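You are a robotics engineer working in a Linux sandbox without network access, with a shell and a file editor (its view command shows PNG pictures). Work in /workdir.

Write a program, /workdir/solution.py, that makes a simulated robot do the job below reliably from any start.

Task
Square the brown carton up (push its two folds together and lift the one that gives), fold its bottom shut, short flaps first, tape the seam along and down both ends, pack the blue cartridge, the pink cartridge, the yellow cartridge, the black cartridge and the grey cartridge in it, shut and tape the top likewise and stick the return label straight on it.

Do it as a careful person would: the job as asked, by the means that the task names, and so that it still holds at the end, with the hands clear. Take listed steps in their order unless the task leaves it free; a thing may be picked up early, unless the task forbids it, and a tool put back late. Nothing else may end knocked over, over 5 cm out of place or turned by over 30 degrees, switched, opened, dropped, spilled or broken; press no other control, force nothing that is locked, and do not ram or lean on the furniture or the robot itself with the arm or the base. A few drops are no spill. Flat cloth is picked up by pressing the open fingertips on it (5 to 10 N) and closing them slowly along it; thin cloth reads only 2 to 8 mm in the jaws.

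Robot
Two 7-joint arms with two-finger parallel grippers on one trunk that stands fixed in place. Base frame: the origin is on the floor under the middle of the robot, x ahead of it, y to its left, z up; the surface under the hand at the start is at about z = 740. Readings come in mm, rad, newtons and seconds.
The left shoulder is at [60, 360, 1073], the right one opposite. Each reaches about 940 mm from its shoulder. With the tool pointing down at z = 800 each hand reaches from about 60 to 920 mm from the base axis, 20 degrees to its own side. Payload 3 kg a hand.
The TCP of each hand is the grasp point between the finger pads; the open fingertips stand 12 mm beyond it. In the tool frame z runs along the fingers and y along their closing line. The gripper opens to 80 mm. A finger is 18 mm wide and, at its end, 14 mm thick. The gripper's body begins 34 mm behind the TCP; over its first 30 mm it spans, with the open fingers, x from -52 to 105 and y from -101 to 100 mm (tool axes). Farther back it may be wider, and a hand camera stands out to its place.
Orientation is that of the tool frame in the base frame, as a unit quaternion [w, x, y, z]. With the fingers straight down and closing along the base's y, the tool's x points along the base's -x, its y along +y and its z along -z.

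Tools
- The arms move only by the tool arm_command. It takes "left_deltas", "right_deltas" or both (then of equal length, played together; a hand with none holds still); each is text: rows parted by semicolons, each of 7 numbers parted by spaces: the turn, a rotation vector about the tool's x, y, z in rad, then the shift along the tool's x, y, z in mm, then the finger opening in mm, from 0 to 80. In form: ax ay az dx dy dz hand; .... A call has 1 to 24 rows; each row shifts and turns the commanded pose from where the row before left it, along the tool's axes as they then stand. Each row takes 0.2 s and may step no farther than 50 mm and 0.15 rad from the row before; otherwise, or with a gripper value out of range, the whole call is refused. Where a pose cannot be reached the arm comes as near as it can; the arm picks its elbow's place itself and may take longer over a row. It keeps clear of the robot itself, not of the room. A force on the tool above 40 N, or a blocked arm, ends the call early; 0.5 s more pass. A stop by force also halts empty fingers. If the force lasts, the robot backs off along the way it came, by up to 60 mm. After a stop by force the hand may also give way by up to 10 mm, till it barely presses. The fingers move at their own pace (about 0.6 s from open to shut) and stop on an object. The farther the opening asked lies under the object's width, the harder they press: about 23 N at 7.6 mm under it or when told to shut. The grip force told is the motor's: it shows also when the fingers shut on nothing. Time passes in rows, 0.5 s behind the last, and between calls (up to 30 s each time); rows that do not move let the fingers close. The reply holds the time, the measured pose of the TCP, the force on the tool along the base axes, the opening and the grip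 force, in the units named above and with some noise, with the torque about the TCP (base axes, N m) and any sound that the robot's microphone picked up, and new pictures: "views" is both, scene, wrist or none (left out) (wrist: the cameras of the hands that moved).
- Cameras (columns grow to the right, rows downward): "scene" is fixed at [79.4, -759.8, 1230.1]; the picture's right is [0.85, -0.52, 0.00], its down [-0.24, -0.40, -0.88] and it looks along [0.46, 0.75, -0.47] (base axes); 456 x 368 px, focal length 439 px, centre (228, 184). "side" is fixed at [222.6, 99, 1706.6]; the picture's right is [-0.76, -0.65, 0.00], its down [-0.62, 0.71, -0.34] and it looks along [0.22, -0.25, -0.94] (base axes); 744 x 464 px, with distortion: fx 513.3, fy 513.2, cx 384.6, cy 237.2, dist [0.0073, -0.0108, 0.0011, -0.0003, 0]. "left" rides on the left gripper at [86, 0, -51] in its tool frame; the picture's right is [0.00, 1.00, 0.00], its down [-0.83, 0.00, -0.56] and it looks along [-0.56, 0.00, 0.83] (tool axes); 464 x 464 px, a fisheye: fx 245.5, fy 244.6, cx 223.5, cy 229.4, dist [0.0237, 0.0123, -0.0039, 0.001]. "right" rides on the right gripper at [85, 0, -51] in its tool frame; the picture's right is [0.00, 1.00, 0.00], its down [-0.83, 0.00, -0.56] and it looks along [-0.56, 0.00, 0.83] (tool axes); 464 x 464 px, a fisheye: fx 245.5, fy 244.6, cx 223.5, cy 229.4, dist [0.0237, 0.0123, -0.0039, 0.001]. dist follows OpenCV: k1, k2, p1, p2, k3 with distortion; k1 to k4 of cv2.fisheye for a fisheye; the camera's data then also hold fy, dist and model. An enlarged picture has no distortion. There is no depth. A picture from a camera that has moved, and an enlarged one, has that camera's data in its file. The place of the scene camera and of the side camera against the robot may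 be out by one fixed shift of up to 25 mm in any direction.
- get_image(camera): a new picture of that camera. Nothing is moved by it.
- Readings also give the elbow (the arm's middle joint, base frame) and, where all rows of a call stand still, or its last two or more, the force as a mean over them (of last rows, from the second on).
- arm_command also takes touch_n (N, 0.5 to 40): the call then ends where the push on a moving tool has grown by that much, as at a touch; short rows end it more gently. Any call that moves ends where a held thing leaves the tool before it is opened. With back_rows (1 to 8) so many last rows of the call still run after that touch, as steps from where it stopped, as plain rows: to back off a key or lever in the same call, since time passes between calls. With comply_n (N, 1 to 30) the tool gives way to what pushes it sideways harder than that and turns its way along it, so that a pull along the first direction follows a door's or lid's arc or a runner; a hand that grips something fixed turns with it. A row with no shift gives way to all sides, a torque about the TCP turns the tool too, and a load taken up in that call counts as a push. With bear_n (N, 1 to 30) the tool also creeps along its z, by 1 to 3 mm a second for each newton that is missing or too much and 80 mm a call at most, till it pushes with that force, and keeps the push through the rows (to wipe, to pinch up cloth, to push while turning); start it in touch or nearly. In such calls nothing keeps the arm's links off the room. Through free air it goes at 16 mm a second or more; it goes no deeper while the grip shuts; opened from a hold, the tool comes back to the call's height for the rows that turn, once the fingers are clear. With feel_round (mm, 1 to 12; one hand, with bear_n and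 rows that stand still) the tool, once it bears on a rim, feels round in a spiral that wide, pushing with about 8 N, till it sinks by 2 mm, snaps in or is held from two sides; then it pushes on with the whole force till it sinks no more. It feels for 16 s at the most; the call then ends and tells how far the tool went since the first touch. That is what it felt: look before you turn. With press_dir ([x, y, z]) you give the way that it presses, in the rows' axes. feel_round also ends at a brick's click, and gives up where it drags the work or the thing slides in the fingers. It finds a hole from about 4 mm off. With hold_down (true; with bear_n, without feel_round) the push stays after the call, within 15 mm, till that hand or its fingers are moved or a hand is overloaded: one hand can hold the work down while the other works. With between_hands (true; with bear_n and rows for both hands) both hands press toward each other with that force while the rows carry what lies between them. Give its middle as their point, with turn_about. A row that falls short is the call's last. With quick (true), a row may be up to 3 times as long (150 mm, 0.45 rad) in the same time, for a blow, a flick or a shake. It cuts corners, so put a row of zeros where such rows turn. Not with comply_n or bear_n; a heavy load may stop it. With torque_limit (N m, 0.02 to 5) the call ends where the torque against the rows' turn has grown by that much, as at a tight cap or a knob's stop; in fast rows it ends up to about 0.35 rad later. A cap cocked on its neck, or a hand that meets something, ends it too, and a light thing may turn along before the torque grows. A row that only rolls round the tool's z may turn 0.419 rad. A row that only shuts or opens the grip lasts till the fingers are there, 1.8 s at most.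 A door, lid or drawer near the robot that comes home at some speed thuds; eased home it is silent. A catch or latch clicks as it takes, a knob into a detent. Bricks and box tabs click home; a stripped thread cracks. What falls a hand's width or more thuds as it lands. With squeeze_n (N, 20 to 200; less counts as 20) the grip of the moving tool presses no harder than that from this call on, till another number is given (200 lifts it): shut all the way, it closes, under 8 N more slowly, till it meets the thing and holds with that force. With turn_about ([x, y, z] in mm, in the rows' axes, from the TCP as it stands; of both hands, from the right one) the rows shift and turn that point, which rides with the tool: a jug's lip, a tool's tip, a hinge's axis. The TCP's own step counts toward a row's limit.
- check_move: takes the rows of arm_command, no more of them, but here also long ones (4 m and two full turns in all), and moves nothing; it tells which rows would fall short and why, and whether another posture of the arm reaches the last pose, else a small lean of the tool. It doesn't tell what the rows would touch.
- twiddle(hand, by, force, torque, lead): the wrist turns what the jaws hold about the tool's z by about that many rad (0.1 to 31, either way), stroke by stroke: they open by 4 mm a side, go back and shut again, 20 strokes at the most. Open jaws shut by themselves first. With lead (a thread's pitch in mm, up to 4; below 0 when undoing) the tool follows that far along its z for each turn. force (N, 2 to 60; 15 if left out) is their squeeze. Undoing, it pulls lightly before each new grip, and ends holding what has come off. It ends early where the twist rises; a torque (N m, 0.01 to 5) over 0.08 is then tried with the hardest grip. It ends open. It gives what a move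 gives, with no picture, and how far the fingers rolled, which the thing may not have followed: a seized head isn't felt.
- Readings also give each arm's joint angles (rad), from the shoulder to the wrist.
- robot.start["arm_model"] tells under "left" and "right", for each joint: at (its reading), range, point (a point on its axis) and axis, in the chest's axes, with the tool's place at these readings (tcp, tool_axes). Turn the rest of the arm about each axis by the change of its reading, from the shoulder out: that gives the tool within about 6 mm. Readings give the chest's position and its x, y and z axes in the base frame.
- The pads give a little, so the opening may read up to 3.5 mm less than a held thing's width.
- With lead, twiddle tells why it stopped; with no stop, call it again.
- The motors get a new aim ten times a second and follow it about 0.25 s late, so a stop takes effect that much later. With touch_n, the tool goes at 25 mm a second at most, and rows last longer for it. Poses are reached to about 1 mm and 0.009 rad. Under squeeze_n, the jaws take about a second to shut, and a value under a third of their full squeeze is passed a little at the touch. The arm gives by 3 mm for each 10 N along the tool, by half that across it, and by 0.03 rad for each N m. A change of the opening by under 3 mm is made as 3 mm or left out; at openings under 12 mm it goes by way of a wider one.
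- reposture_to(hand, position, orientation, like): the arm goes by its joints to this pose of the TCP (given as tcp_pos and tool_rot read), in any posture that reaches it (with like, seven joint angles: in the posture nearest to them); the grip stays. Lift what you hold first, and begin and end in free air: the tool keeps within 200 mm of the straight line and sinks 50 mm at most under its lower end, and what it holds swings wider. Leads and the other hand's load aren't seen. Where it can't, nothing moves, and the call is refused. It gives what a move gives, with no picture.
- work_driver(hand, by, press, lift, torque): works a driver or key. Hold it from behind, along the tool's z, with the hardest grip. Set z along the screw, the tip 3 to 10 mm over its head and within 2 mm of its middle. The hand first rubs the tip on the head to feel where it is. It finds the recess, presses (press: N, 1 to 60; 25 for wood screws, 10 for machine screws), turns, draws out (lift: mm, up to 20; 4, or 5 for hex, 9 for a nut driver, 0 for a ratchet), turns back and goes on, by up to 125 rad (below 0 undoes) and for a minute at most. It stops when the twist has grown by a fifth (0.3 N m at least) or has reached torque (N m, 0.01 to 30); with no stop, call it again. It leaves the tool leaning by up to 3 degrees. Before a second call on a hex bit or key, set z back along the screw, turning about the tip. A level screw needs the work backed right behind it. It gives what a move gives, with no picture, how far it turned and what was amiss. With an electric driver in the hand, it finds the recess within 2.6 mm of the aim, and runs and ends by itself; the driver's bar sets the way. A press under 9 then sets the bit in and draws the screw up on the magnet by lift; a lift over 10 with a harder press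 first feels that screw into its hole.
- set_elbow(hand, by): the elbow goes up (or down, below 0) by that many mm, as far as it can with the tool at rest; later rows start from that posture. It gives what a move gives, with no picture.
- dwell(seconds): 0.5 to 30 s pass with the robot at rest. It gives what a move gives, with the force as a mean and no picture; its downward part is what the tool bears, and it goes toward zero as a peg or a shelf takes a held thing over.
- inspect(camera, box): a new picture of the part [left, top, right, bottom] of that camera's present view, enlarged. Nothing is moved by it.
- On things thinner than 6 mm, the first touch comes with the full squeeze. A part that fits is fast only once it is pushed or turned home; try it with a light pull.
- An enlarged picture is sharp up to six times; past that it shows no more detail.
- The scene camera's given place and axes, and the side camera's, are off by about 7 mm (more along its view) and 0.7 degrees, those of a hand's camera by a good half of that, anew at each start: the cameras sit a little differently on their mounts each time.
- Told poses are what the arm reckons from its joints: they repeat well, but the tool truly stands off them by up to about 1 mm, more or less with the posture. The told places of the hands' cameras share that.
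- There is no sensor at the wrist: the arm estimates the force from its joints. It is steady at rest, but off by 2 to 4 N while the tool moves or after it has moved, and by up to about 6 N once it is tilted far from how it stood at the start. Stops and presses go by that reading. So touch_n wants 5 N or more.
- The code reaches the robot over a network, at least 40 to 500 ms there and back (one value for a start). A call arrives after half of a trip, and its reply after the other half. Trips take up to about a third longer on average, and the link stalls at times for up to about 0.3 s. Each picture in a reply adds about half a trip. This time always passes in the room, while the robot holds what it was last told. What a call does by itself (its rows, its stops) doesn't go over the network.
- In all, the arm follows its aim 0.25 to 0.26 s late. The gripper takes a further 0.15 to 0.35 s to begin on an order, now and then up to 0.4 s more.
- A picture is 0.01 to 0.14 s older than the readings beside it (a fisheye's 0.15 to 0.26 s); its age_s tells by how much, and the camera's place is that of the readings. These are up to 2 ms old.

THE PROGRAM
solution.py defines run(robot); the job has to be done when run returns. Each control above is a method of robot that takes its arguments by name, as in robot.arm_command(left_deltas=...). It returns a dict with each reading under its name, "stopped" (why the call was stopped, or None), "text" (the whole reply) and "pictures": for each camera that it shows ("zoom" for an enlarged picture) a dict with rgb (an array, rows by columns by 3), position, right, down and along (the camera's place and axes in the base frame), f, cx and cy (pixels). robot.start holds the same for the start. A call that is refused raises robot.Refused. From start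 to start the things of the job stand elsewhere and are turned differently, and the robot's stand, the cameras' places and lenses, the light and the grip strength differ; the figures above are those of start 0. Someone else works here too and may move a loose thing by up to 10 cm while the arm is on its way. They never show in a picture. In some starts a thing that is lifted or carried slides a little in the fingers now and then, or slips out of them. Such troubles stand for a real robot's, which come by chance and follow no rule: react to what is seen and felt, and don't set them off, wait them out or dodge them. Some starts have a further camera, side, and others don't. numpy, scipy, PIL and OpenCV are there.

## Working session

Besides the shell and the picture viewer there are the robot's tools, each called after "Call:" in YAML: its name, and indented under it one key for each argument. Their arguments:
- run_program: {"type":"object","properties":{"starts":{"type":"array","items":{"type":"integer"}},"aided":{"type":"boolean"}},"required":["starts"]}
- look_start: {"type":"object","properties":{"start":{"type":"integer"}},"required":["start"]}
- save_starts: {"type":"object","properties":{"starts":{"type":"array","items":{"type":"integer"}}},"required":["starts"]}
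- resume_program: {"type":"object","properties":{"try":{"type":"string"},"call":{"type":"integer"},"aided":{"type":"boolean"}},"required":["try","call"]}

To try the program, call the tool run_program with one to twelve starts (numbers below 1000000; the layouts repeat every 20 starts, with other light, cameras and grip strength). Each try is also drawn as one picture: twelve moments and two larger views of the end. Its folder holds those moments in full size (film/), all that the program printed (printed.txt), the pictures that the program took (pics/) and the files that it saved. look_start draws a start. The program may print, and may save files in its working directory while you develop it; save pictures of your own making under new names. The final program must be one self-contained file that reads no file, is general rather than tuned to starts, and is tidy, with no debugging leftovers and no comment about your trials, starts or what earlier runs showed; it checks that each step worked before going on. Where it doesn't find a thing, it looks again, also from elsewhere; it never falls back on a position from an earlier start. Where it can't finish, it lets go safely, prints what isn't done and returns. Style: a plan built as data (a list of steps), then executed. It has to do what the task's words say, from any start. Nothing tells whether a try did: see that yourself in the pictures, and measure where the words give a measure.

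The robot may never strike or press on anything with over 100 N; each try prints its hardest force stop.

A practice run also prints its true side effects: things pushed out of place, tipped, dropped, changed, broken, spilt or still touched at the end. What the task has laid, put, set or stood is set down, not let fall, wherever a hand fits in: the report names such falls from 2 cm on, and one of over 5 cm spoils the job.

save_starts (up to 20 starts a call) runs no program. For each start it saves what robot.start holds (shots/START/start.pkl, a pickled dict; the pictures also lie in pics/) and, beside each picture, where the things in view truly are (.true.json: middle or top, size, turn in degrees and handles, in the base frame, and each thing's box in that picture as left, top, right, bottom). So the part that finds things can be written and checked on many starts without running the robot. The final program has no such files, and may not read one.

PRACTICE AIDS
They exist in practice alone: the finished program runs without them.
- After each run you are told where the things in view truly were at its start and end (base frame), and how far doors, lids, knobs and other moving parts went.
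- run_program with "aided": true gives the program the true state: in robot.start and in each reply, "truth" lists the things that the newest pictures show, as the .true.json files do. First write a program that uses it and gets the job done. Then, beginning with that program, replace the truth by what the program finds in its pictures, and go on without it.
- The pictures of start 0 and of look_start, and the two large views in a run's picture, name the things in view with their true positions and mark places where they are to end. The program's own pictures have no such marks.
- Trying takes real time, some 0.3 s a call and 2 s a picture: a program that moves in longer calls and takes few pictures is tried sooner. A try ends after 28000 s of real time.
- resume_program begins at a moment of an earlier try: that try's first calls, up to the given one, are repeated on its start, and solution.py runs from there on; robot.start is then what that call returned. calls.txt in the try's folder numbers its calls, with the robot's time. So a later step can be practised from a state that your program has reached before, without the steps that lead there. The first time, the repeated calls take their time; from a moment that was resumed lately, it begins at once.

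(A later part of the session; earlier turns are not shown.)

```bash
cd /workdir && cat src/a_base.py src/b_arms.py
```

```text
"""Square up a flat carton, tape its bottom, pack five cartridges, tape its top and label it.

Lengths are in mm, angles in degrees and forces in N, all in the robot's base frame.
"""
import itertools
from collections import Counter, namedtuple

import cv2
import numpy as np
from scipy.optimize import least_squares
from scipy.spatial.transform import Rotation

# ------------------------------------------------------------------ sizes

TABLE = 740.0
SAFE = TABLE + 330                  # a hand at this height clears everything on the table
LENGTH, WIDTH, DEPTH = 220.0, 150.0, 102.0      # the carton between its creases
CARD, FLAP = 3.5, 75.0              # thickness of the card, length of a flap
RIM_INVERTED = TABLE + FLAP + DEPTH     # creases of the upper long flaps, bottom up
RIM_UPRIGHT = TABLE + CARD + DEPTH - 2      # the same, standing on its shut bottom
FLOOR = TABLE + 2 * CARD            # inside the upright carton
SHORT_DROP = 4.0                    # the short flaps are creased this much lower
CARTRIDGE = np.array([84.0, 24.0, 40.0])
STICKER = np.array([6.5, 0.0, 0.0]), np.array([61.0, 24.0, 31.0])      # middle and size, on both sides of it
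CHIP = np.array([-31.0, 0.0, 0.0]), np.array([12.0, 12.0, 40.0])        # the same, on its top
HANDLE = 20.0                       # width of the top of the tape gun's handle
LABEL = np.array([100.0, 64.0])
LABEL_HEIGHT = TABLE + 75           # of the label in its feeder
TIP = 12.0                          # the fingertips stand this far beyond the TCP
FINGER = 14.0                       # thickness of a fingertip
WRIST = 210.0, 88.0                 # the wrist's middle lies this far behind the TCP and off the tool's axis
REACH = 700.0                       # from the shoulder to the wrist's middle
CAMERA = np.array([86.0, 0.0, -51.0])       # in the tool frame
CAMERA_TILT = 34.0                  # its view leans this far from the fingers toward the tool's -x
COLOURS = ('blue', 'pink', 'yellow', 'black', 'grey')
ATTEMPTS = 4                        # at any one step
HANDS = ('left', 'right')
SIDE = {'left': -1, 'right': 1}
PARKED = {'left': np.array([480, 400, SAFE + 20]), 'right': np.array([400, -650, SAFE + 20])}
X, Y, Z = np.eye(3)


class Trouble(Exception):
    """A step did not work."""


def require(condition, complaint):
    if not condition:
        raise Trouble(complaint)


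# ------------------------------------------------------------------ geometry

def sin(angle):
    return np.sin(np.radians(angle))


def cos(angle):
    return np.cos(np.radians(angle))


def wrap(angle, period=360):
    return (angle + period / 2) % period - period / 2


def unit(vector):
    return np.asarray(vector, float) / np.linalg.norm(vector)


def heading(yaw):
    return np.array([cos(yaw), sin(yaw), 0.0])


def yaw_of(vector):
    return np.degrees(np.arctan2(vector[1], vector[0]))


def turn(axis, angle):
    return Rotation.from_rotvec(unit(axis) * np.radians(angle)).as_matrix()


def rotation_vector(matrix):
    return Rotation.from_matrix(matrix).as_rotvec()


def axes(z, x):
    """Orientation with the given z axis and its x axis as near to x as can be."""
    z = unit(z)
    y = unit(np.cross(z, x))
    return np.column_stack([np.cross(y, z), y, z])


def leaning(toward, tilt, x):
    """Orientation of a hand that points down and leans its wrist toward a direction."""
    return axes(-Z * cos(tilt) - toward * sin(tilt), x)


def sweep(start, end, step):
    return np.linspace(start, end, int(np.ceil(abs(end - start) / step)) + 1)


class Place(namedtuple('Place', 'x y yaw')):
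    """A place on the table with its axes: u along the yaw and w to the left of it."""

    @property
    def u(self):
        return heading(self.yaw)

    @property
    def w(self):
        return heading(self.yaw + 90)

    def at(self, u=0.0, w=0.0, z=0.0):
        return np.array([self.x, self.y, z]) + self.u * u + self.w * w

    def shifted(self, u=0.0, w=0.0, yaw=0.0):
        return Place(*self.at(u, w)[:2], self.yaw + yaw)

    def toward(self, other, share):
        return Place(*(a + (b - a) * share for a, b in zip(self, other)))

    def distance(self, other):
        return np.hypot(self.x - other.x, self.y - other.y)

    def near(self, other, distance, angle):
        return self.distance(other) < distance and abs(wrap(self.yaw - other.yaw)) < angle


class Pose(namedtuple('Pose', 'p R grip')):
    """Position, orientation and opening of a hand."""

    def moved(self, shift):
        return self._replace(p=self.p + shift)

    def raised(self, height):
        return self.moved(Z * max(0.0, height - self.p[2]))

    def opened(self, grip):
        return self._replace(grip=grip)

    def point(self, local):
        return self.p + self.R @ local


class Block(namedtuple('Block', 'p R size')):
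    """Middle, axes and size of a square block."""

    def corners(self):
        return self.p + (np.array(list(itertools.product((-0.5, 0.5), repeat=3))) * self.size) @ self.R.T

    def distances(self, points):
        beyond = np.abs((points - self.p) @ self.R) - self.size / 2
        return np.linalg.norm(np.maximum(beyond, 0), axis=1) + np.minimum(beyond.max(1), 0)


def standing(place, length, width, low, high):
    return Block(place.at(z=(low + high) / 2), turn(Z, place.yaw), np.array([length, width, high - low]))


def pose_with(local, point, R, grip):
    """The pose that puts a point given in the tool frame on a point in the room."""
    return Pose(point - R @ np.asarray(local, float), R, grip)


def tips_on(point, R, grip, normal):
    """The pose in which both fingertips touch a surface with their edges on both sides of a point."""
    edge = -8 * np.clip(normal @ R[:, 0] / 0.15, -1, 1)
    return pose_with((edge, 0, TIP - 1), point, R, grip)


def by_hand(pairs):
    """Turn a list of {hand: pose} into {hand: list of poses}."""
    return {hand: [pair[hand] for pair in pairs] for hand in pairs[0]}


# ------------------------------------------------------------------ arms

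class Kinematics:
    """Chooses postures of one arm that stay away from its joint limits."""

    def __init__(self, model, chest):
        self.rest = np.array(model['at'])
        self.points = np.array(model['point']) + chest
        self.axes = np.array([unit(axis) for axis in model['axis']])
        self.tcp = np.array(model['tcp']) + chest
        self.tool = np.array(model['tool_axes']).T
        self.low, self.high = np.array(model['range']).T
        self.skew = np.array([np.cross(np.eye(3), axis) for axis in self.axes])

    def forward(self, q):
        """Tool position and orientation, joint points and joint axes for a stack of postures."""
        angle = (q - self.rest)[..., None, None]
        turns = np.eye(3) + np.sin(angle) * self.skew + (1 - np.cos(angle)) * (self.skew @ self.skew)
        R, shift, points, directions = np.tile(np.eye(3), (len(q), 1, 1)), np.zeros((len(q), 3)), [], []
        for i, point in enumerate(self.points):
            points.append(R @ point + shift)
            directions.append(R @ self.axes[i])
            R = R @ turns[:, i]
            shift = points[-1] - R @ point
        return R @ self.tcp + shift, R @ self.tool, np.stack(points, 1), np.stack(directions, 1)

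    def strain(self, q):
        """How awkward the postures are, and the gradient of that."""
        near = np.maximum(0, 0.6 - (q - self.low)) - np.maximum(0, 0.6 - (self.high - q))
        gradient = -6 * near
        gradient[:, 2] += 0.4 * q[:, 2]
        return 3 * (near ** 2).sum(1) + 0.2 * q[:, 2] ** 2, gradient

    def solve(self, pose, q, rounds):
        for k in range(rounds):
            p, R, points, directions = self.forward(q)
            error = np.c_[(pose.p - p) / 300, rotation_vector(pose.R @ R.transpose(0, 2, 1))]
            Jt = np.concatenate([np.cross(directions, p[:, None] - points) / 300, directions], 2)
            J = Jt.transpose(0, 2, 1)
            inverse = Jt @ np.linalg.inv(J @ Jt + 1e-3 * np.eye(6))
            step = inverse @ error[..., None]
            if k < rounds - 4:
                step -= 0.25 * (np.eye(7) - inverse @ J) @ self.strain(q)[1][..., None]
            step = step[..., 0]
            step *= np.minimum(1, 0.4 / (np.abs(step).max(1, keepdims=True) + 1e-9))
            q = np.clip(q + step, self.low + 0.02, self.high - 0.02)
        return q, self.strain(q)[0] + 100 * np.linalg.norm(error, axis=1)

    def posture(self, poses):
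        """The best posture in which to begin a path, and the worst strain along the path."""
        wrist = poses[0].point(-200 * Z) - self.points[0]
        swing = np.arctan2(wrist[1], wrist[0]) * self.axes[0, 2]
        seeds = [[swing, 0.3, 0, 2, bend, 1.2, roll] for bend in (-1.3, 0, 1.3) for roll in (-2.6, -0.8, 1.0)]
        first, worst = self.solve(poses[0], np.array(seeds), 40)
        q = first
        for pose in poses[1:]:
            q, strain = self.solve(pose, q, 16)
            worst = np.maximum(worst, strain)
        return first[worst.argmin()], worst.min()


class Arms:
    """Moves the hands through poses and keeps track of what they were told."""

    def __init__(self, robot):
        self.robot = robot
        self.reading = robot.start
        chest = np.array(robot.start['chest position'], float)
        self.kinematics = {hand: Kinematics(robot.start['arm_model'][hand], chest) for hand in HANDS}
        self.aim = {hand: self.pose(hand) for hand in HANDS}

    def pose(self, hand):
        quaternion = np.roll(self.reading[hand + '_tool_rot'], -1)
        return Pose(np.array(self.reading[hand + '_tcp_pos'], float),
                    Rotation.from_quat(quaternion).as_matrix(), self.width(hand))

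    def width(self, hand):
        return float(np.clip(self.reading[hand + '_grip_width'], 0, 80))

    def force(self, hand):
        return np.array(self.reading[hand + '_wrist_force'], float)

    def shoulder(self, hand):
        return self.kinematics[hand].points[0]

    def strain(self, **paths):
        return max(self.kinematics[hand].posture(path)[1] for hand, path in paths.items())

    def rows(self, paths, step, swing):
        """Cut the paths into rows of equal count for all hands."""
        rows = {hand: [] for hand in paths}
        now = {hand: self.aim[hand] for hand in paths}
        for goals in zip(*paths.values()):
            goals = dict(zip(paths, goals))
            turns = {hand: rotation_vector(now[hand].R.T @ goals[hand].R) for hand in paths}
            count = int(np.ceil(max(max(np.linalg.norm(goals[hand].p - now[hand].p) / step,
                                        np.linalg.norm(turns[hand]) / swing, 1) for hand in paths)))
            for hand, goal in goals.items():
                R, part = now[hand].R, turns[hand] / count
                for _ in range(count):
                    rows[hand].append([*part, *R.T @ (goal.p - now[hand].p) / count, goal.grip])
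                    R = R @ Rotation.from_rotvec(part).as_matrix()
            now = goals
        return rows

    def move(self, step=40, swing=0.14, hold=0, touch=None, slack=6, **paths):
        """Move one hand or both through poses. With touch, tell whether they met something."""
        paths = {hand: [path] if isinstance(path, Pose) else list(path) for hand, path in paths.items()}
        rows = self.rows(paths, step, swing)
        for hand, path in paths.items():
            rows[hand] += [[0] * 6 + [path[-1].grip]] * hold
        options = {'touch_n': touch} if touch else {}
        for i in range(0, len(rows[hand]), 24):
            text = {hand + '_deltas': ';'.join(' '.join('%.5f' % v for v in row) for row in rows[hand][i:i + 24])
                    for hand in paths}
            self.reading = self.robot.arm_command(views='none', **text, **options)
            if self.reading['stopped']:
                for hand in HANDS:
                    grip = rows[hand][i][-1] if hand in paths else self.aim[hand].grip
                    self.aim[hand] = self.pose(hand).opened(grip)
                require(touch and 'as much as was asked' in self.reading['stopped'], self.reading['stopped'])
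                return True
        for hand, path in paths.items():
            self.aim[hand] = path[-1]
        short = [hand for hand in paths if self.shortfall(hand) > slack]
        require(not short, 'the %s hand fell short of its pose' % ' and the '.join(short))
        return False

    def shortfall(self, hand):
        """How far a hand is from its aim, beyond what it gives under load. Its aim follows if it is far."""
        pose, aim = self.pose(hand), self.aim[hand]
        give = np.linalg.norm(self.force(hand))
        miss = max(np.linalg.norm(pose.p - aim.p) - 0.5 * give,
                   75 * np.linalg.norm(rotation_vector(pose.R.T @ aim.R)) - 0.25 * give)
        if miss > 6:
            self.aim[hand] = pose.opened(aim.grip)
        return miss

    def shift(self, shift, *hands, **options):
        return self.move(**{hand: self.aim[hand].moved(shift) for hand in hands}, **options)

    def wait(self, seconds):
        self.reading = self.robot.dwell(seconds=seconds)

    def grip(self, hand, opening):
        self.move(**{hand: self.aim[hand].opened(opening)}, hold=4)
        return self.width(hand)

    def within_reach(self, hand, pose):
        """The pose, drawn toward the shoulder as far as it has to be for the arm to reach it with ease."""
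        for _ in range(40):
            arm = pose.point(-WRIST[0] * Z) - self.shoulder(hand)
            along = arm @ pose.R[:, 2]
            if np.hypot(along, np.sqrt(arm @ arm - along ** 2) - WRIST[1]) < REACH:
                break
            pose = pose.moved(-5 * unit(arm * [1, 1, 0]))
        return pose

    def climb(self, hand, pose, height):
        """The way up from a pose to a height."""
        return [self.within_reach(hand, pose.raised(z)) for z in np.linspace(pose.p[2], height, 5)[1:]]

    def rise(self, *hands, height=SAFE):
        low = {hand: self.climb(hand, self.aim[hand], height) for hand in hands if self.aim[hand].p[2] < height - 1}
        if low:
            self.move(**low, step=48, slack=80)

    def swing_to(self, hand, pose, posture):
        """Go by the joints to a pose, in a posture like the given one. Tell whether there is a way."""
        quaternion = np.roll(Rotation.from_matrix(pose.R).as_quat(), 1)
        grip = self.aim[hand].grip
        try:
            self.reading = self.robot.reposture_to(hand=hand, position=pose.p.tolist(),
                                                   orientation=quaternion.tolist(), like=posture.tolist())
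        except self.robot.Refused:
            return False
        if self.reading['stopped']:
            self.aim[hand] = self.pose(hand).opened(grip)
            raise Trouble(self.reading['stopped'])
        self.aim[hand] = pose.opened(grip)
        return self.shortfall(hand) <= 6

    def travel(self, hand, pose, then):
        """Swing to a pose in a posture that suits the poses that follow; break a wide swing halfway."""
        kinematics = self.kinematics[hand]
        posture, _ = kinematics.posture([pose, *then[::max(1, len(then) // 8)], then[-1]])
        halfway = (posture + self.reading[hand + '_joint angles']) / 2
        p, R = (part[0] for part in kinematics.forward(halfway[None])[:2])
        middle = (self.aim[hand].p + pose.p) / 2
        if np.linalg.norm(p - middle) > 160 or p[2] < min(self.aim[hand].p[2], pose.p[2]) - 35:
            self.swing_to(hand, self.within_reach(hand, Pose(p + (middle - p) / 3, R, 0).raised(middle[2])), halfway)
        return self.swing_to(hand, pose, posture)

    def bring(self, height=SAFE, **paths):
        """Bring the hands through free air to the beginnings of their paths, but no lower than height."""
        self.rise(*paths, height=height)
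        goals = {hand: self.within_reach(hand, path[0].raised(height)) for hand, path in paths.items()}
        waiting = list(paths)
        for aside in (0, 0, 80, 80, 160, 160):
            waiting = [hand for hand in waiting
                       if not self.travel(hand, goals[hand].moved(-SIDE[hand] * aside * Y), paths[hand])]
        require(not waiting, 'there is no way for the %s hand' % ' and the '.join(waiting))
        if any(np.linalg.norm(self.aim[hand].p - goal.p) > 1 for hand, goal in goals.items()):
            self.move(**goals, slack=60)

    def approach(self, height=SAFE, **paths):
        """Bring the hands over the beginnings of their paths and down onto them."""
        self.bring(height, **paths)
        self.move(**{hand: self.climb(hand, path[0], height)[-2::-1] + path[:1] for hand, path in paths.items()},
                  step=30, hold=1)

    def park(self, *hands):
        homes = {hand: Pose(PARKED[hand], axes(-Z, -X), self.aim[hand].grip) for hand in hands}
        self.bring(**{hand: [home] for hand, home in homes.items() if np.linalg.norm(self.aim[hand].p - home.p) > 1})
```

```bash
cd /workdir && cat src/d_poses.py src/f_run.py src/z_dev.py
```

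```text
# ------------------------------------------------------------------ where the hands go

def pressing_flat(flat, lift):
    """Fingertips of both hands on top of the flat carton."""
    return {hand: tips_on(flat.at(110 * side, 0, TABLE + 11.3 + 1.3 * side + lift),
                          leaning(side * flat.u, 20 + 5 * side, -flat.u), 60, Z) for hand, side in SIDE.items()}


def fold_line(angle):
    """Where along the flat carton its rising fold is kept while it opens."""
    return (LENGTH + WIDTH) / 2 + np.interp(angle, [35, 60], [0, 20])


def backstop(flat, angle, squeeze):
    """The left hand against the fold that stays on the table."""
    tilt = np.interp(angle, [41, 85], [0, 33])
    u = fold_line(angle) - LENGTH - WIDTH * cos(angle) + squeeze
    height = TABLE + np.interp(angle, [28, 40], [2, 4.5]) + 18 * sin(tilt)
    return pose_with((-9, 0, TIP), flat.at(u, 0, height), leaning(-flat.u, tilt, -flat.u), 50)


def between_folds(flat, angle, squeeze):
    """Both hands against the two folds of the carton, which is opened to an angle."""
    fold = flat.at(fold_line(angle) - squeeze / 2, 0, TABLE + 9 + WIDTH * sin(angle))
    return {'left': backstop(flat, angle, squeeze / 2), 'right': pose_with((-9, 0, 0), fold, axes(-Z, flat.u), 50)}


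def astride_fold(flat, crease, angle, press, grip=16):
    """The right fingers astride the raised fold, whose wall is hinged at u = crease."""
    steep = np.interp(angle, [25, 55], [72, 60])
    inset = 16 / sin(steep) if angle < steep else 16 * (sin(steep) + cos(steep) * cos(angle) / sin(angle))
    u = crease + (WIDTH - press) * cos(angle) + CARD * sin(angle) - inset
    roof = flat.at(u, 0, TABLE + 2 * CARD + (WIDTH - press) * sin(angle))
    return pose_with((0, grip / 2, TIP), roof, leaning(flat.u, 90 - steep, -flat.w), grip)


def standing_up(tube, angle, goal, hand, skew):
    """A pinch on the upper bottom flap of the lying carton, and the way that stands it up at goal."""
    side = SIDE[hand]
    ahead = tube.w * cos(skew) - side * tube.u * sin(skew)
    flap = tube.at(WIDTH * cos(angle) + 50 * side, 10 - DEPTH / 2 - FLAP, TABLE + 1.5 * CARD + WIDTH * sin(angle))
    pinch = Pose(flap, axes(ahead, side * tube.u), 0)
    middle = tube.shifted(WIDTH / 2 * cos(angle))
    path = []
    for share in np.linspace(0, 1, 13):
        place, pitch = middle.toward(goal, share), 90 * share
        R = turn(Z, place.yaw - tube.yaw) @ turn(tube.u, -pitch)
        height = TABLE + 15 + (CARD + WIDTH / 2) * cos(pitch) + (DEPTH / 2 + FLAP) * sin(pitch)
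        offset = pinch.p - middle.at(z=TABLE + CARD + WIDTH / 2)
        path.append(Pose(place.at(z=height) + R @ offset, R @ pinch.R, 0))
    return pinch, path


def on_flap(hinge, inward, x, angle, reach, tilt, grip, face=1, gap=0):
    """The inner fingertip on the outer (face 1) or inner (face -1) side of a flap that leans inward by angle."""
    R = leaning(-inward, tilt, x)
    inner = np.sign(R[:, 1] @ inward)
    along = inward * sin(angle) + Z * cos(angle)
    normal = face * (Z * sin(angle) - inward * cos(angle))
    if face > 0 and angle < -tilt:
        edge = hinge + along * FLAP + normal * CARD / 2 - inward * gap
        return pose_with((0, inner * (grip / 2 + FINGER), TIP - 15), edge, R, grip)
    clear = (CARD if face > 0 else 0) + FINGER / 2 * abs(R[:, 1] @ normal) + gap
    return pose_with((0, inner * (grip + FINGER) / 2, TIP), hinge + along * reach + normal * clear, R, grip)


def on_short_flaps(box, rim, shear, angle, gap=0):
    across = box.w * sin(shear) + box.u * cos(shear)
    reach, tilt = np.interp(angle, [90, 130], [50, 42]), np.interp(angle, [110, 152], [25, 15])
    return {hand: on_flap(box.at(side * LENGTH / 2, 0, rim - SHORT_DROP), -side * np.cross(across, Z), -across,
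                          angle, reach, tilt, 80, gap=gap) for hand, side in SIDE.items()}


def on_long_flaps(box, rim, angle, gap=0):
    reach = np.interp(angle, [-15, 20, 70], [60, 48, 40])
    tilt, grip = np.interp(angle, [-20, 15], [15, 35]), np.interp(angle, [-70, -25], [10, 80])
    return {hand: on_flap(box.at(0, side * WIDTH / 2, rim), -side * box.w, side * box.u,
                          angle, reach, tilt, grip, gap=gap) for hand, side in SIDE.items()}


def inside_long_flaps(box, rim, angle, gap=0):
    tilt, grip = np.interp(angle, [-70, -30], [15, 25]), np.interp(angle, [-90, -30], [40, 80])
    return {hand: on_flap(box.at(0, side * WIDTH / 2, rim), -side * box.w, side * box.u,
                          angle, 55, tilt, grip, face=-1, gap=gap) for hand, side in SIDE.items()}


def squeezing(box, height, gap, ends, tilt):
    """Both hands against the end walls or the long walls of the carton."""
    across, half = (box.u, LENGTH / 2) if ends else (box.w, WIDTH / 2)
    return {hand: tips_on(box.at(z=height) + side * across * (half + CARD + gap),
                          leaning(side * across, tilt, side * across), 60, side * across)
            for hand, side in SIDE.items()}


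def rolling(box, height, gap, pitch, roll):
    """Both hands against the end walls, pitched down from level and rolled about the carton's length."""
    poses = {}
    for hand, side in SIDE.items():
        out = side * box.u
        R = turn(box.u, roll) @ leaning(out, 90 - pitch, out * sin(pitch) - Z * cos(pitch))
        poses[hand] = tips_on(box.at(side * (LENGTH / 2 + CARD + gap), 0, height), R, 60, out)
    return poses


def holding_down(box, rim, angle):
    """The left fingertips on the nearer long flap, clear of the seam."""
    spot = box.at(0, 22 * sin(angle) - CARD * cos(angle) - WIDTH / 2, rim + 22 * cos(angle) + CARD * sin(angle))
    return tips_on(spot, leaning(-box.w, 55, Z), 70, Z)


ROLLER = np.array([223.0, -32.0, 29.0])     # in the gun's frame: from the handle's middle, on the table
END = LENGTH / 2 + CARD + 12                # along the carton, where the roller's middle is as it touches an end wall
GUN_OUTLINE = (120, 25, 52), (-61, 0, 10), (223, -32, 12)      # circles round its roll, its butt and its roller
GUN_GRASP = Pose(np.array([54.0, 0.0, 30.0]), axes(-Z, -X), 0)


def gun_lying(place, grasp, lift=0):
    """The right hand on the gun that lies on the table."""
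    R = turn(Z, place.yaw)
    return Pose(place.at(z=TABLE + lift) + R @ grasp.p, R @ grasp.R, 0)


def gun_raising(place, grasp, yaw):
    """The way on which the lying gun is lifted and swung till it hangs head down, where its weight can't turn it."""
    way = [gun_lying(place, grasp, lift) for lift in (30, 170)]
    for share in np.linspace(0, 1, 6)[1:]:
        turned = place.shifted(yaw=wrap(yaw - place.yaw) * share)
        R = turn(turned.w, 90 * share) @ gun_lying(turned, grasp).R
        way.append(Pose(way[1].p + Z * 250 * np.sqrt(share), R, 0))
    return way


def on_butt(place, a, height, lean):
    """The right hand near the butt of a gun that points along a place, leaning toward its head."""
    return Pose(place.at(a, 0, TABLE + height), leaning(place.u, lean, -place.u), 0)


def tipping_gun(home):
    """The way on which a gun that hangs by its butt is swung past upright and laid down on its other side."""
    back = home.shifted(yaw=180)
    arc = [on_butt(back, 305 * cos(angle) - 255, 30 * cos(angle) + 292 * sin(angle), 15 + angle * 0.4)
           for angle in sweep(78, 2, 8)]
    return [on_butt(back, -190, 310, -10), on_butt(back, -190, 310, 46), *arc]


def gun_working(box, rim, grasp, along, height, lean, aside=0, bank=0):
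    """The right hand with the gun's roller over the seam, its handle leaning ahead."""
    R = turn(box.u, bank) @ turn(box.w, lean) @ axes(box.w, -Z)
    return Pose(box.at(along, aside, rim + CARD + height) + R @ (grasp.p - ROLLER), R @ grasp.R, 0)


def hand_outline(pose):
    """Points on the outside of a hand: fingertips, fingers, body, drive, camera and wrist."""
    finger = pose.grip / 2 + np.array([0, 0.5, 1]) * FINGER
    parts = (((-9, 0, 9), finger, (TIP, 0)), ((-9, 9), finger[2:] + 10, (-22,)), ((-20, 20), range(1, 102, 20), (-34,)),
             ((-52,), (16,), (-44, -78)), ((90, 105), (13,), (-47, -66)), ((-45, 45), (0, 30), (-100, -150, -200)))
    points = np.array([point for part in parts for point in itertools.product(*part)])
    return pose.p + np.r_[points, points * [1, -1, 1]] @ pose.R.T


def cartridge_pinches(cartridge):
    """Pinches on the corners of a cartridge, each with its drawbacks. With a slant, its other end hangs low."""
    slants = {27: 0, 36: 1, 45: 2, 54: 3, 18: 4, 9: 6, 0: 7}
    for (closing, other), s, t, slant in itertools.product(((1, 2), (2, 1)), (-1, 1), (-1, 1), slants):
        along, down = cartridge.R[:, 0] * s, cartridge.R[:, other] * t
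        R = axes(down * cos(slant) + along * sin(slant), along * cos(slant) - down * sin(slant))
        p = cartridge.p - (along * CARTRIDGE[0] + down * CARTRIDGE[other]) / 2 + R @ (15 * sin(45 - slant) + 1, 0, 6)
        if -R[2, 2] > cos(50) and (cartridge.p - p) @ R[:, 2] > 10:
            for room in (18, 13, 8):
                yield Pose(p, R, CARTRIDGE[closing] + room), slants[slant] + 4 * closing - room / 5 - along[1] / 2


def in_carton(box, hand, held, w, lift=0, grip=0):
    """A hand as deep in the open carton as it fits with the cartridge that is given in its frame."""
    height = max(TABLE + 75, FLOOR + 1 + held.corners()[:, 2].max())
    u = np.clip(9 - held.p[0], -45, -7)
    return Pose(box.at(SIDE[hand] * u, w, height + lift), axes(-Z, SIDE[hand] * box.u), grip)


def label_pinch(label, back, lift, grip):
    """The left fingers at the end of the label that stands out of its feeder."""
    return Pose(label.at(-46 - back, 0, TABLE + 78 + lift), leaning(-label.u, 30, -label.w), grip)


def laying(spot, back, lift, grip=0):
    """The left fingertips with the label's end, behind and above the spot that its middle is to lie on."""
    return pose_with(TIP * Z, spot.at(-back, 0, RIM_UPRIGHT + CARD + lift), leaning(-spot.u, 45, -spot.w), grip)


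DAB = 5, 2.5, 0.5, -1.5, -3.5, -3.5, 5      # heights of the fingertips in one gentle press


def dabbing(spot, u, lift, grip=30):
    """The right fingertips on the label."""
    return tips_on(spot.at(u, 0, RIM_UPRIGHT + CARD + lift), leaning(spot.u, 25, spot.u), grip, Z)




def carry_out(job, plan, index=0):
    """Go through the plan; after trouble let go and take it up again. Returns the steps that are not done."""
    failures, skipped = Counter(), []
    while index < len(plan):
        step = plan[index]
        try:
            step.action(job, *step.arguments)
            index += 1
        except (Trouble, job.arms.robot.Refused) as trouble:
            print('Could not %s: %s' % (step.name, trouble))
            failures[index] += 1
            for _ in range(3):
                try:
                    job.let_go()
                    break
                except (Trouble, job.arms.robot.Refused) as trouble:
                    print('While letting go: %s' % trouble)
            if failures[index] < ATTEMPTS:
                index -= step.back
            elif step.needed:
                break
            else:
                skipped.append(step)
                index += 1
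    return skipped + plan[index:]


def run(robot):
    left = carry_out(Job(robot), PLAN)
    print('Not done: ' + '; '.join(step.name for step in left) if left else 'The carton is packed, taped and labelled.')


# ---- dev harness
import pickle, base64, traceback, zlib
np.set_printoptions(precision=1, suppress=True, linewidth=200)
LOG = []
class Counting:
    def __init__(s, robot, n): s._r, s.n = robot, n; s.start = dict(robot.start); s.Refused = robot.Refused; s.th = {}; s.peak = {}; s.t = 0
    def __getattr__(s, name):
        f = getattr(s._r, name)
        def g(**k):
            s.n += 1
            try: r = f(**k)
            except s.Refused as e:
                s.n -= 1; print('   refused', s.n, name, k.get('hand'), np.round(k.get('position', 0)), str(e)[:40]); raise
            for p in r.get('pictures', {}).values(): p['n'] = s.n
            s.th.update({t['name'].replace('brown carton ', ''): dict(t, n=s.n) for t in r.get('truth', [])})
            s.t = r.get('time_s', s.t)
            if name in ('arm_command', 'reposture_to'):
                hs = [h for h in HANDS if h + '_deltas' in k or k.get('hand') == h]
                big = max(np.linalg.norm(r[h + '_wrist_force']) for h in hs)
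                if DEV.get('v', 0) > 2:
                    t = {t['name'].replace('brown carton ', ''): t for t in s._r.get_image(camera='scene')['truth']}; s.n += 1
                    print('      T', t.get('brown carton', {}).get('centre'), t.get('brown carton', {}).get('tilt'), [(n[:2], v['now']) for n, v in t.items() if 'wall' in n][:1])
                if DEV.get('v', 0) > 1 or DEV.get('v') and big > 4 or r['stopped'] and 'as much as' not in r['stopped']:
                    print('  ', s.n, *['%s %s F%s g%.1f%s' % (h[0], np.round(r[h + '_tcp_pos']).astype(int), np.round(r[h + '_wrist_force']).astype(int), r[h + '_grip_width'], '/%.0f' % r[h + '_finger_force'] if r[h + '_finger_force'] > 3 else '') for h in hs], 'RP' if name == 'reposture_to' else '', (r['stopped'] or '')[:110])
            return r
        return g
    def fresh(s, k=2): return {n: t for n, t in s.th.items() if t['n'] > s.n - k}
def plain(o):
    if isinstance(o, tuple) and hasattr(o, '_fields'): return ('__nt', type(o).__name__, [plain(x) for x in o])
    if isinstance(o, dict): return {k: plain(v) for k, v in o.items()}
    if isinstance(o, (list, tuple)): return type(o)(plain(x) for x in o)
    return o
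def rich(o):
    if isinstance(o, tuple) and len(o) == 3 and isinstance(o[0], str) and o[0] == '__nt': return globals()[o[1]](*[rich(x) for x in o[2]])
    if isinstance(o, dict): return {k: rich(v) for k, v in o.items()}
    if isinstance(o, (list, tuple)): return type(o)(rich(x) for x in o)
    return o
def snapshot(job, robot):
    keep = lambda o: {k: v for k, v in vars(o).items() if k not in ('arms', 'eyes', 'robot', 'views', 'seen', 'put_back')}
    return zlib.compress(pickle.dumps(plain((robot.n, keep(job), keep(job.eyes), job.arms.aim, {k: v for k, v in job.arms.reading.items() if k not in ('pictures', 'text', 'truth', 'arm_model')}, robot.start['arm_model'], job.seen is job.arms.reading))))
def carton_error(c, t):
    if 'brown carton' not in t: return ''
    f = t['brown carton']; P = Place(*f['centre'][:2], c.place.yaw + wrap(f['yaw'] - c.place.yaw, 180))
    now = lambda n: '%.0f' % t[n]['now'] if n in t and 'now' in t[n] else '?'
    if c.rim:
        if 'back wall' not in t: return 'no back wall'
        P = Place(*(np.array(f['centre']) + t['back wall']['centre'])[:2] / 2, P.yaw); k = 'bottom' if c.rim > 880 else 'top'
        flaps = ' '.join(now('%s %s flap' % (n, k)) for n in ('front', 'back', 'left', 'right'))
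    else: flaps = ''
    d = c.place.at() - P.at()
    return 'err %.1f %.1f %.1f | wall %s %s' % (d @ P.u, d @ P.w, c.place.yaw - P.yaw, now('left wall'), flaps)
def spy(robot, job):
    G = globals()
    def wrapped(name, report):
        f = G[name]
        def g(*a):
            r = f(*a); t = robot.fresh(); views = [x for x in a if isinstance(x, View)] or [v for x in a if hasattr(x, '__iter__') and not isinstance(x, (str, tuple)) for v in (x.values() if isinstance(x, dict) else x) if isinstance(v, View)]
            LOG.append(plain((name, [(v.picture['n'], v.opening) for v in views], [x for x in a if isinstance(x, (str, float, Place, list)) and not (isinstance(x, list) and x and isinstance(x[0], View))], r, t)))
            m = report(r, t, *a)
            if m: print('   ', robot.n, m)
            return r
        G[name] = g
    def off(p, t, name, f):
        if not p: return 'NOT FOUND' + (' (%s)' % t[name]['centre'] if name in t else '')
        if name not in t: return '(%.0f %.0f %.0f)' % p
        T = f(Place(*t[name]['centre'][:2], t[name]['yaw'])); d = p.at() - T.at()
        return '(%.0f %.0f %.0f) err %.1f %.1f %.1f' % (*p, d @ T.u, d @ T.w, wrap(p.yaw - T.yaw, 180))
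    wrapped('match_carton', lambda r, t, *a: 'carton %.2f (%.0f %.0f %.0f) s%.0f ' % (r[0], *r[1].place, r[1].shear) + ('L%.0f %.0f S%.0f %.0f ' % (r[1].near, r[1].far, r[1].left, r[1].right) if r[1].rim else '') + carton_error(r[1], t))
    wrapped('match_gun', lambda r, t, v, s, f: ('gun ' if f is gun_shape else 'OVERTURNED ') + off(r, t, 'green tape gun', lambda p: p.shifted(-84.7, -17 if f is gun_shape else 17)))
    def cart(r, t, v, c, spot, reach, *a):
        T = t.get(c + ' cartridge')
        if not r: return c + ' NOT FOUND %s' % (T and T['centre'])
        if reach != 90 and T and np.linalg.norm(r.p - T['centre']) < 6: return None
        return '%s %s tilt %.0f err %s' % (c, r.p.round(), np.degrees(np.arccos(min(1, abs(r.R[2, 2])))), T and r.p - T['centre'])
    wrapped('match_cartridge', cart)
    wrapped('match_label', lambda r, t, *a: 'label ' + off(r, t, 'return label', lambda p: p.shifted(yaw=90)))
    def inside(r, t, v, b, c):
        if c not in job.shown: return None
        d = {k: np.array(t[k + ' cartridge']['centre']) - b.at() for k in COLOURS if k + ' cartridge' in t}
        return 'contents %s %.0f ' % (c, r - job.shown[c]) + ' '.join('%s(%.0f %.0f%s)' % (k[:3], x @ b.u, x @ b.w, ' z%.0f' % x[2] if abs(x[2] - 767) > 2 else '') for k, x in d.items() if np.hypot(*x[:2]) < 120)
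    wrapped('contents', inside)
    wrapped('tape_contrasts', lambda r, t, *a: 'tape ' + ' '.join('%.0f' % (v * 10) for v in r.values()))
    def droop(r, t, v, P):
        g = t.get('green tape gun')
        if not g or 'handles' not in g: return 'droop %.1f' % r
        c, h = ((np.array(x) - P.p) @ P.R for x in (g['centre'], g['handles'][0]))
        return 'droop %.1f true %.1f c %s grasp %.1f' % (r, np.degrees((c[2] - h[2]) / 93), c, job.grasp.p[0])
    wrapped('gun_droop', droop)
def run(robot):
    robot = Counting(robot, 0); first = DEV.get('first', 0)
    if DEV.get('state'):
        robot.n, js, es, aim, reading, model, seen = rich(pickle.loads(zlib.decompress(base64.b64decode(DEV['state']))))
        robot.start.update(reading); robot.start['arm_model'] = model; robot.start.setdefault('chest position', [0, 0, 1073.])
    job = Job(robot); spy(robot, job)
    if DEV.get('state'):
        vars(job).update(js); vars(job.eyes).update(es); job.arms.aim = aim; job.seen = job.arms.reading if seen else None
    class Stop(BaseException): pass
    def logged(i, step):
        def action(job, *a):
            import os
            k = 0
            while os.path.exists('state_%d%s.bin' % (i, 'abcdefghijklmnopqrstuvwxyz'[k - 1] if k else '')): k += 1
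            open('state_%d%s.bin' % (i, 'abcdefghijklmnopqrstuvwxyz'[k - 1] if k else ''), 'wb').write(snapshot(job, robot))
            pickle.dump((LOG, job.eyes.mounts, job.eyes.whites), open('log.pkl', 'wb'))
            if i > DEV.get('last', 99): raise Stop
            DEV['step'] = step.action.__name__
            print('#%d %s @%d t%d' % (i, step.action.__name__, robot.n, robot.t))
            try: step.action(job, *a)
            except (Trouble, robot.Refused) as e:
                print('FAILED', robot.n, [(f.name, f.lineno) for f in traceback.extract_tb(e.__traceback__)][1:3]); DEV['fails'] = DEV.get('fails', []) + [(i, str(e)[:50])]
                if len(DEV['fails']) > DEV.get('f', 4): print(e); raise Stop
                raise
        return step._replace(action=action)
    try: left = carry_out(job, [logged(i, s) for i, s in enumerate(PLAN)], first); print('LEFT', len(left))
    except Stop: pass
    except Exception: print(traceback.format_exc()[-900:])
    pickle.dump((LOG, job.eyes.mounts, job.eyes.whites), open('log.pkl', 'wb'))
    if 'extra' in globals(): extra(job, robot)
    if DEV.get('quiet', 1): print(' ' * 2000 + '\nEND t%d' % robot.t, DEV.get('fails', ''))

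def look_at(robot, cam, p, zoom=5):
    c = robot.start.get('pictures', {}).get(cam) or DEV.setdefault(cam + 'pic', None) or robot.get_image(camera=cam)['pictures'][cam]
    DEV[cam + 'pic'] = c
    d = np.array(p) - c['position']; z = d @ c['along']; u = c['cx'] + c['f'] * (d @ c['right']) / z; v = c['cy'] + c['f'] * (d @ c['down']) / z
    H, W = c['rgb'].shape[:2]; w, h = W / zoom / 2, H / zoom / 2
    u, v = np.clip(u, w + 1, W - w - 1), np.clip(v, h + 1, H - h - 1)
    return robot.inspect(camera=cam, box=[int(u - w), int(v - h), int(u + w), int(v + h)])
```

```bash
cd /workdir && sed -n 1,330p src/e_job.py
```

```text
# ------------------------------------------------------------------ the job

class Job:
    """The steps of the job. Each looks before it acts and checks afterwards; each may be tried again."""

    def __init__(self, robot):
        self.arms = Arms(robot)
        self.eyes = Eyes(robot, self.arms)
        self.carton = None          # as it was seen last
        self.seen = None            # the arms' reading at that time
        self.hopes = []             # what it may have become since
        self.put_back = None        # how to get rid of what a hand holds
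        self.gun = None             # where the gun lies, if that is known
        self.overturned = False     # whether it lies on its wrong side
        self.grasp = GUN_GRASP      # the right hand in the gun's frame
        self.loose = {}             # the cartridges that are still to be packed, by colour
        self.shown = {}             # how much of each colour the carton showed before that cartridge was taken
        self.misses = []            # pinches that did not work
        self.rows = {-1: 0, 1: 0}   # widths of the cartridges along the two long walls
        self.gap = {-1: WIDTH / 2, 1: WIDTH / 2}        # how far the room between them reaches toward each wall

    def look(self):
        if self.seen is not self.arms.reading:
            self.carton = self.eyes.carton([*self.hopes, self.carton])
            self.seen, self.hopes = self.arms.reading, []
        return self.carton

    def let_go(self):
        """Set down what is held and take both hands up and away."""
        arms = self.arms
        put_back, self.put_back = self.put_back, None
        if put_back:
            put_back()
        for hand in HANDS:
            if arms.aim[hand].grip < 12:
                arms.grip(hand, arms.width(hand) + 14)
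        arms.rise(*HANDS)
        arms.park(*HANDS)

    def part_hands(self):
        left, right = (self.arms.aim[hand] for hand in HANDS)
        apart = 22 * unit((left.p - right.p) * [1, 1, 0])
        self.arms.move(left=left.moved(apart), right=right.moved(-apart), step=6, slack=30)

    def find_gun(self):
        """Find the gun and see which of its sides is up. If there is no telling where it is, look from afar first."""
        def match(views, spot):
            gun = match_gun(views, spot, gun_shape)
            self.overturned = not gun
            return gun or match_gun(views, spot, overturned_gun_shape)

        guess, self.gun = self.gun, None
        if not guess:
            spot = Place(self.carton.middle.x + 80, self.carton.middle.y - 180, 0)
            views = self.eyes.scan('right', [looking(spot.shifted(w=w), 20, 480, 0) for w in (-130, 130)])
            guess = rough_place(views, green, gun_shape, spot, TABLE + 44, 420, range(-180, 180, 8))
            guess = match(views[:1], guess) or match(views[1:], guess) or guess
        self.gun = self.eyes.find('tape gun', 'right', guess, lambda gun: [gun_lying(gun, GUN_GRASP, 170).opened(80)],
                                  match)

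    def around(self, colour):
        """The things that stand near a cartridge."""
        return [feeder_block(self.feeder)] + [other for name, other in self.loose.items() if other and name != colour]

    def note_cartridge(self, views, colour, spot, reach):
        cartridge = match_cartridge(views, colour, spot, reach, self.around(colour))
        self.loose[colour] = cartridge or self.loose[colour]
        return cartridge and Place(*cartridge.p[:2], 0)

    def find_cartridge(self, colour):
        """Find a cartridge, and see how those next to it lie."""
        def match(views, spot):
            for name, other in self.loose.items():
                if name != colour and other and spot.distance(Place(*other.p)) < 95:
                    self.note_cartridge(views, name, Place(*other.p[:2], 0), 30)
            return self.note_cartridge(views, colour, spot, 90)

        guess = Place(*self.loose[colour].p[:2], 0) if self.loose[colour] else self.tray
        self.loose[colour] = None
        self.eyes.find(colour + ' cartridge', self.packer, guess,
                       lambda spot: from_above(self.packer, spot), match, near=45)

    def survey(self):
        views = self.eyes.survey()
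        flat = Carton(Place(550, -250, -90), None, 1, 0, 0, 0, 0)
        middle = rough_place(views['right'][1::2], brown, lambda place: flat.centred(place).shape(),
                             flat.place, TABLE + 8, 420, range(-180, 0, 6))
        self.carton = flat.centred(middle)
        self.feeder = rough_place(views['left'], navy, lambda place: [feeder_block(place).corners()],
                                  Place(550, 200, 0), TABLE + 50, 320, range(-45, 45, 6))
        bright = [rough_place(views['left'][-1:], ink, cartridge_shape, Place(550, 50, 0), TABLE + 40, 320,
                              range(-180, 0, 15)) for ink in (blue, pink, yellow)]
        self.tray = Place(*np.median(bright, 0)[:2], 0)
        self.loose = dict.fromkeys(COLOURS)
        row = [self.note_cartridge(views['left'][1::2], colour, self.tray, 200) for colour in COLOURS]
        require(sum(map(bool, row)) > 2, 'the cartridges are not to be seen')
        self.gun = match_gun(views['right'][-1:], Place(middle.x, middle.y - 330, 0), gun_shape)
        if not self.gun:
            self.find_gun()
        self.gun_home = self.gun
        self.left_limit = min(place.y for place in row if place) - 58
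        self.right_limit = max(self.gun.at(u, w)[1] + radius for u, w, radius in GUN_OUTLINE)
        edge = table_edge(views['right'][-1], middle)
        spot = max(edge.x + 135, 435), self.left_limit - 240
        self.spot = Place(*spot, 0.6 * yaw_of(spot) - 90)
        self.packer = 'left' if self.spot.distance(Place(*self.arms.shoulder('left'))) < 750 else 'right'

    def centre_flat(self):
        arms, flat = self.arms, self.look().middle
        goal = Place(self.spot.x, (self.left_limit + self.right_limit) / 2 + 5, -90)
        self.hopes = [self.carton.centred(goal)]
        way = [pressing_flat(flat.toward(goal, share), -2.5) for share in np.linspace(0, 1, 6)]
        arms.approach(**by_hand([pressing_flat(flat, 15), *way]))
        arms.move(**way[0], step=4, hold=2)
        arms.move(**by_hand(way[1:]), step=15, swing=0.05)
        arms.move(**pressing_flat(goal, 60))
        require(self.look().middle.near(goal, 12, 6), 'the flat carton did not slide along')

    def square(self):
        arms, flat = self.arms, self.look().place.shifted(WIDTH / 2)
        if self.carton.shear > 15:
            return
        self.hopes = [self.carton._replace(shear=30).centred(flat)]
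        squeezes = {2: 23, 7: 23, 12: 20, 20: 14, 30: 10, 40: 7, 50: 6, 60: 5, 70: 5, 80: 5}
        opening = [between_folds(flat, angle, squeeze) for angle, squeeze in squeezes.items()]
        arms.approach(**by_hand([between_folds(flat, 2, -13), *opening]))
        self.put_back = self.part_hands
        arms.move(**opening[0], step=3, hold=2)
        arms.move(**opening[1], step=2, hold=1)
        arms.move(**by_hand(opening[2:]), step=6, hold=2)
        arms.move(**by_hand([between_folds(flat, angle, 0) for angle in (70, 60, 50, 40, 32, 25)]), step=10)
        self.put_back = None
        arms.move(**between_folds(flat, 25, -16))
        require(self.look().shear > 15, 'the fold did not give')

    def overfold(self):
        """Fold the walls well past square, since the card springs back."""
        arms, tube = self.arms, self.look()
        if tube.shear > 72:
            return

        def crease(angle):
            return fold_line(angle) - WIDTH * cos(angle)

        flat, low = tube.place.shifted(LENGTH / 2 - crease(tube.shear)), tube.shear - 5
        self.hopes = [tube._replace(place=flat.shifted(crease(85) + 10 - LENGTH / 2), shear=82)]
        rising = [{'left': backstop(flat, angle, 0), 'right': astride_fold(flat, crease(angle), angle, 0)}
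                  for angle in sweep(low, 85, 8)]
        presses = {92: 4.5, 100: 5.5, 110: 6, 120: 4, 128: 2, 135: 0}
        over = [astride_fold(flat, crease(85), angle, press) for angle, press in presses.items()]
        presses = {120: 1, 110: 3, 100: 4, 90: 4, 84: 1}
        back = [astride_fold(flat, crease(85) + 10, angle, press) for angle, press in presses.items()]
        start = {'left': backstop(flat, low, -10),
                 'right': astride_fold(flat, crease(low), low, 0, 45)}
        arms.approach(left=[start['left'].moved(Z * 40), rising[-1]['left']], right=[start['right'].moved(Z * 50), *over])
        arms.move(**start, step=10)
        arms.move(**by_hand(rising[:1] * 3))
        arms.move(**by_hand(rising), step=5, hold=1)
        arms.move(right=astride_fold(flat, crease(85), 85, 5), step=3, hold=1)
        arms.shift(flat.u * -12, 'left', step=4)
        arms.shift(flat.u * -110 + Z * 200, 'left')
        arms.move(right=over, step=5)
        arms.wait(4)
        arms.move(right=back, step=6, hold=2)
        arms.shift(Z * 15 + flat.u * 8, 'right', step=3)
        require(self.look().shear > 72, 'the walls sprang back')

    def stand_up(self):
        if self.look().rim:
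            return
        self.slide_to(Place(self.spot.x, min(-210, self.left_limit - 140), -90))
        arms, tube = self.arms, self.carton
        goal = self.spot if self.packer == 'left' else tube.middle
        self.hopes = [tube._replace(place=goal, rim=RIM_INVERTED)]
        pinch, way = standing_up(tube.place, tube.shear, goal, 'left', 20)
        ready = pinch.moved(-45 * pinch.R[:, 2]).opened(40)

        def set_down():
            arms.shift(Z * -40, 'left', step=3, touch=6)
            arms.grip('left', 30)
            arms.shift(-30 * arms.aim['left'].R[:, 2], 'left')

        arms.park('right')
        arms.approach(left=[ready, *way])
        self.put_back = set_down
        arms.move(left=pinch.opened(40), step=12)
        require(1.5 < arms.grip('left', 0) < 6, 'the flap is not between the fingers')
        arms.move(left=way, step=25, swing=0.1)
        self.put_back = None
        set_down()
        require(self.look().rim, 'the carton does not stand')

    def fold_short(self):
        self.slide_to(self.spot)
        arms, (box, rim, shear) = self.arms, self.carton[:3]
        self.hopes = [self.carton.with_flaps(short=88)]
        way = [on_short_flaps(box, rim, np.interp(angle, [30, 90], [shear, 90]), angle) for angle in sweep(0, 156, 8)]
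        arms.approach(**by_hand([on_short_flaps(box, rim, shear, 0, gap=20), *way]))
        arms.move(**by_hand(way), step=8)
        arms.wait(6)
        arms.move(**by_hand(way[:7:-1]), step=12)
        carton = self.look()
        require(min(carton.left, carton.right) > 40, 'a short flap stands up again')

    def fold_long(self):
        self.slide_to(self.spot)
        arms, carton = self.arms, self.carton
        box, rim, start = carton.place, carton.rim, min(carton.near, carton.far)
        self.hopes = [carton.with_flaps(long=38)]
        way = [on_long_flaps(box, rim, angle) for angle in sweep(start, 99, 8)]
        arms.approach(**by_hand([on_long_flaps(box, rim, start, gap=15), *way]))
        arms.move(**by_hand(way), step=7)
        arms.wait(10)
        arms.move(**by_hand([on_long_flaps(box, rim, angle) for angle in sweep(90, 15, 10)]), step=12)
        carton = self.look()
        require(min(carton.near, carton.far) > 22, 'a long flap stands up again')

    def taping_place(self):
        """Where the carton has to stand for the right arm to run the gun over it and down both ends."""
        place = self.spot._replace(y=np.clip(-330, self.gun_home.at(54)[1] + 258, self.left_limit - 140))
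        offset = place.at() - self.arms.shoulder('right')
        swing = np.interp(np.hypot(*offset[:2]), [370, 430, 480, 530, 580], [125, 116, 107, 85, 65])
        return place._replace(yaw=yaw_of(offset) + swing - 270)

    def slide_to(self, goal):
        """Slide and turn the carton on the table between both hands, unless it is there already."""
        arms, carton = self.arms, self.look()
        if carton.middle.near(goal, 22, 7):
            return
        self.hopes = [carton.centred(goal)]
        height = carton.rim - 26 if carton.rim else TABLE + CARD + 0.8 * WIDTH * sin(carton.shear)
        offset = 0 if carton.rim else 0.3 * WIDTH * cos(carton.shear)
        places = [carton.middle.toward(goal, share).shifted(offset) for share in np.linspace(0, 1, 9)]
        flaps = {True: min(carton.left, carton.right), False: min(carton.near, carton.far)}
        tilts = {ends: 42 if carton.rim and angle < 25 else 15 for ends, angle in flaps.items()
                 if ends or carton.rim and angle > 25}
        ways = {ends: [squeezing(place, height, -2.5, ends, tilt) for place in places] for ends, tilt in tilts.items()}
        ends = min(ways, key=lambda ends: arms.strain(**by_hand(ways[ends][::4])))
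        arms.approach(**by_hand([squeezing(places[0], height, 18, ends, tilts[ends]), *ways[ends]]))
        self.put_back = self.part_hands
        arms.move(**ways[ends][0], step=5, hold=2)
        arms.move(**by_hand(ways[ends]), step=20, swing=0.1, hold=2)
        self.put_back = None
        arms.move(**squeezing(places[-1], height, 20, ends, tilts[ends]), step=6)
        require(self.look().middle.near(goal, 22, 7), 'the carton did not slide along')

    def close_on_handle(self, grasp):
        arms = self.arms
        arms.move(right=grasp.moved(Z * 50).opened(45))
        require(not arms.move(right=grasp.opened(45), step=5, touch=8), 'the fingers met the gun on their way down')
        require(17 < arms.grip('right', 0) < 26, 'the handle is not between the fingers')

    def release_handle(self):
        arms = self.arms
        arms.shift(Z * -40, 'right', step=3, touch=6)
        arms.grip('right', 45)
        arms.shift(Z * 50, 'right', step=15)

    def turn_gun_over(self):
        arms = self.arms
        places = [self.gun_home.shifted(a) for a in (0, 40, 80)]
        place = min(places, key=lambda place: arms.strain(right=tipping_gun(place)))
        way, high = tipping_gun(place), self.carton.rim + 330

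        def lay():
            if arms.grip('right', 0) > 10:
                above = [arms.within_reach('right', pose.raised(high)) for pose in (arms.aim['right'], way[0])]
                arms.move(right=above, step=14, swing=0.06, slack=300)
                arms.approach(high, right=way)
                arms.move(right=way[1:], step=12, swing=0.08)
                self.release_handle()
                self.gun = place

        self.close_on_handle(on_butt(self.gun, -42, 20, -10))
        self.put_back, self.gun = lay, None
        arms.shift(Z * 280, 'right', step=12, slack=60)
        lay()
        self.put_back = None
        self.find_gun()
        require(not self.overturned, 'the gun still lies on its wrong side')

    def gun_way(self, place):
        return [self.arms.within_reach('right', pose) if pose.p[2] > SAFE - 200 else pose
                for pose in gun_raising(place, self.grasp, self.carton.place.yaw + 90)]

    def pick_gun_up(self):
        arms = self.arms
        arms.park('left')
        self.find_gun()
        carton = standing(self.carton.place, LENGTH + 2 * CARD, WIDTH + 2 * CARD, TABLE, self.carton.rim + 40)
        hand = on_butt(self.gun, -42, 20, -10) if self.overturned else gun_lying(self.gun, GUN_GRASP)
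        if carton.distances(hand_outline(hand)).min() < 5:
            self.slide_to(Place(self.spot.x, self.left_limit - 130, -90))
            arms.park('left')
            self.find_gun()
        if self.overturned:
            self.turn_gun_over()
        self.close_on_handle(gun_lying(self.gun, GUN_GRASP))
        self.put_back, self.grasp = self.lay_gun_down, GUN_GRASP
        way, self.gun = self.gun_way(self.gun), None
        arms.move(right=way[0], step=6)
        arms.move(right=way[1:], step=14, swing=0.06, slack=100)
        require(self.gun_sits_well(), 'the gun has slipped')

    def take_gun(self):
        self.slide_to(self.taping_place())
        self.pick_gun_up()
        require(self.carton.place.near(self.taping_place(), 22, 7), 'the carton had to make way for the gun')

    def gun_sits_well(self):
        """Note how the gun has turned between the fingers, and tell whether it can still be worked."""
        droop = np.clip(gun_droop(self.eyes.view('right'), self.arms.pose('right')), -10, 22)
        self.grasp = self.grasp._replace(R=leaning(-X, droop, -X))
        return 17 < self.arms.width('right') < 26 and -10 < droop < 12

    def tape(self):
        """Shut the long flaps and tape them together, then run the tape up one end, along and down the other."""
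        arms, carton = self.arms, self.carton
        box, rim, start = carton.place, carton.rim, min(carton.near, carton.far, 74)
        self.hopes = [carton.with_flaps(short=90, long=90)]

        def poses(stations):
            return [gun_working(box, rim, self.grasp, *station) for station in stations]

        def run(*stations, step, swing=0.14):
            arms.move(right=poses(stations), step=step, swing=swing, hold=2)
            require(17 < arms.width('right') < 27, 'the gun has turned in the fingers')

        def bear_on_seam(hanging):
            for height in range(19, 0, -3):
```

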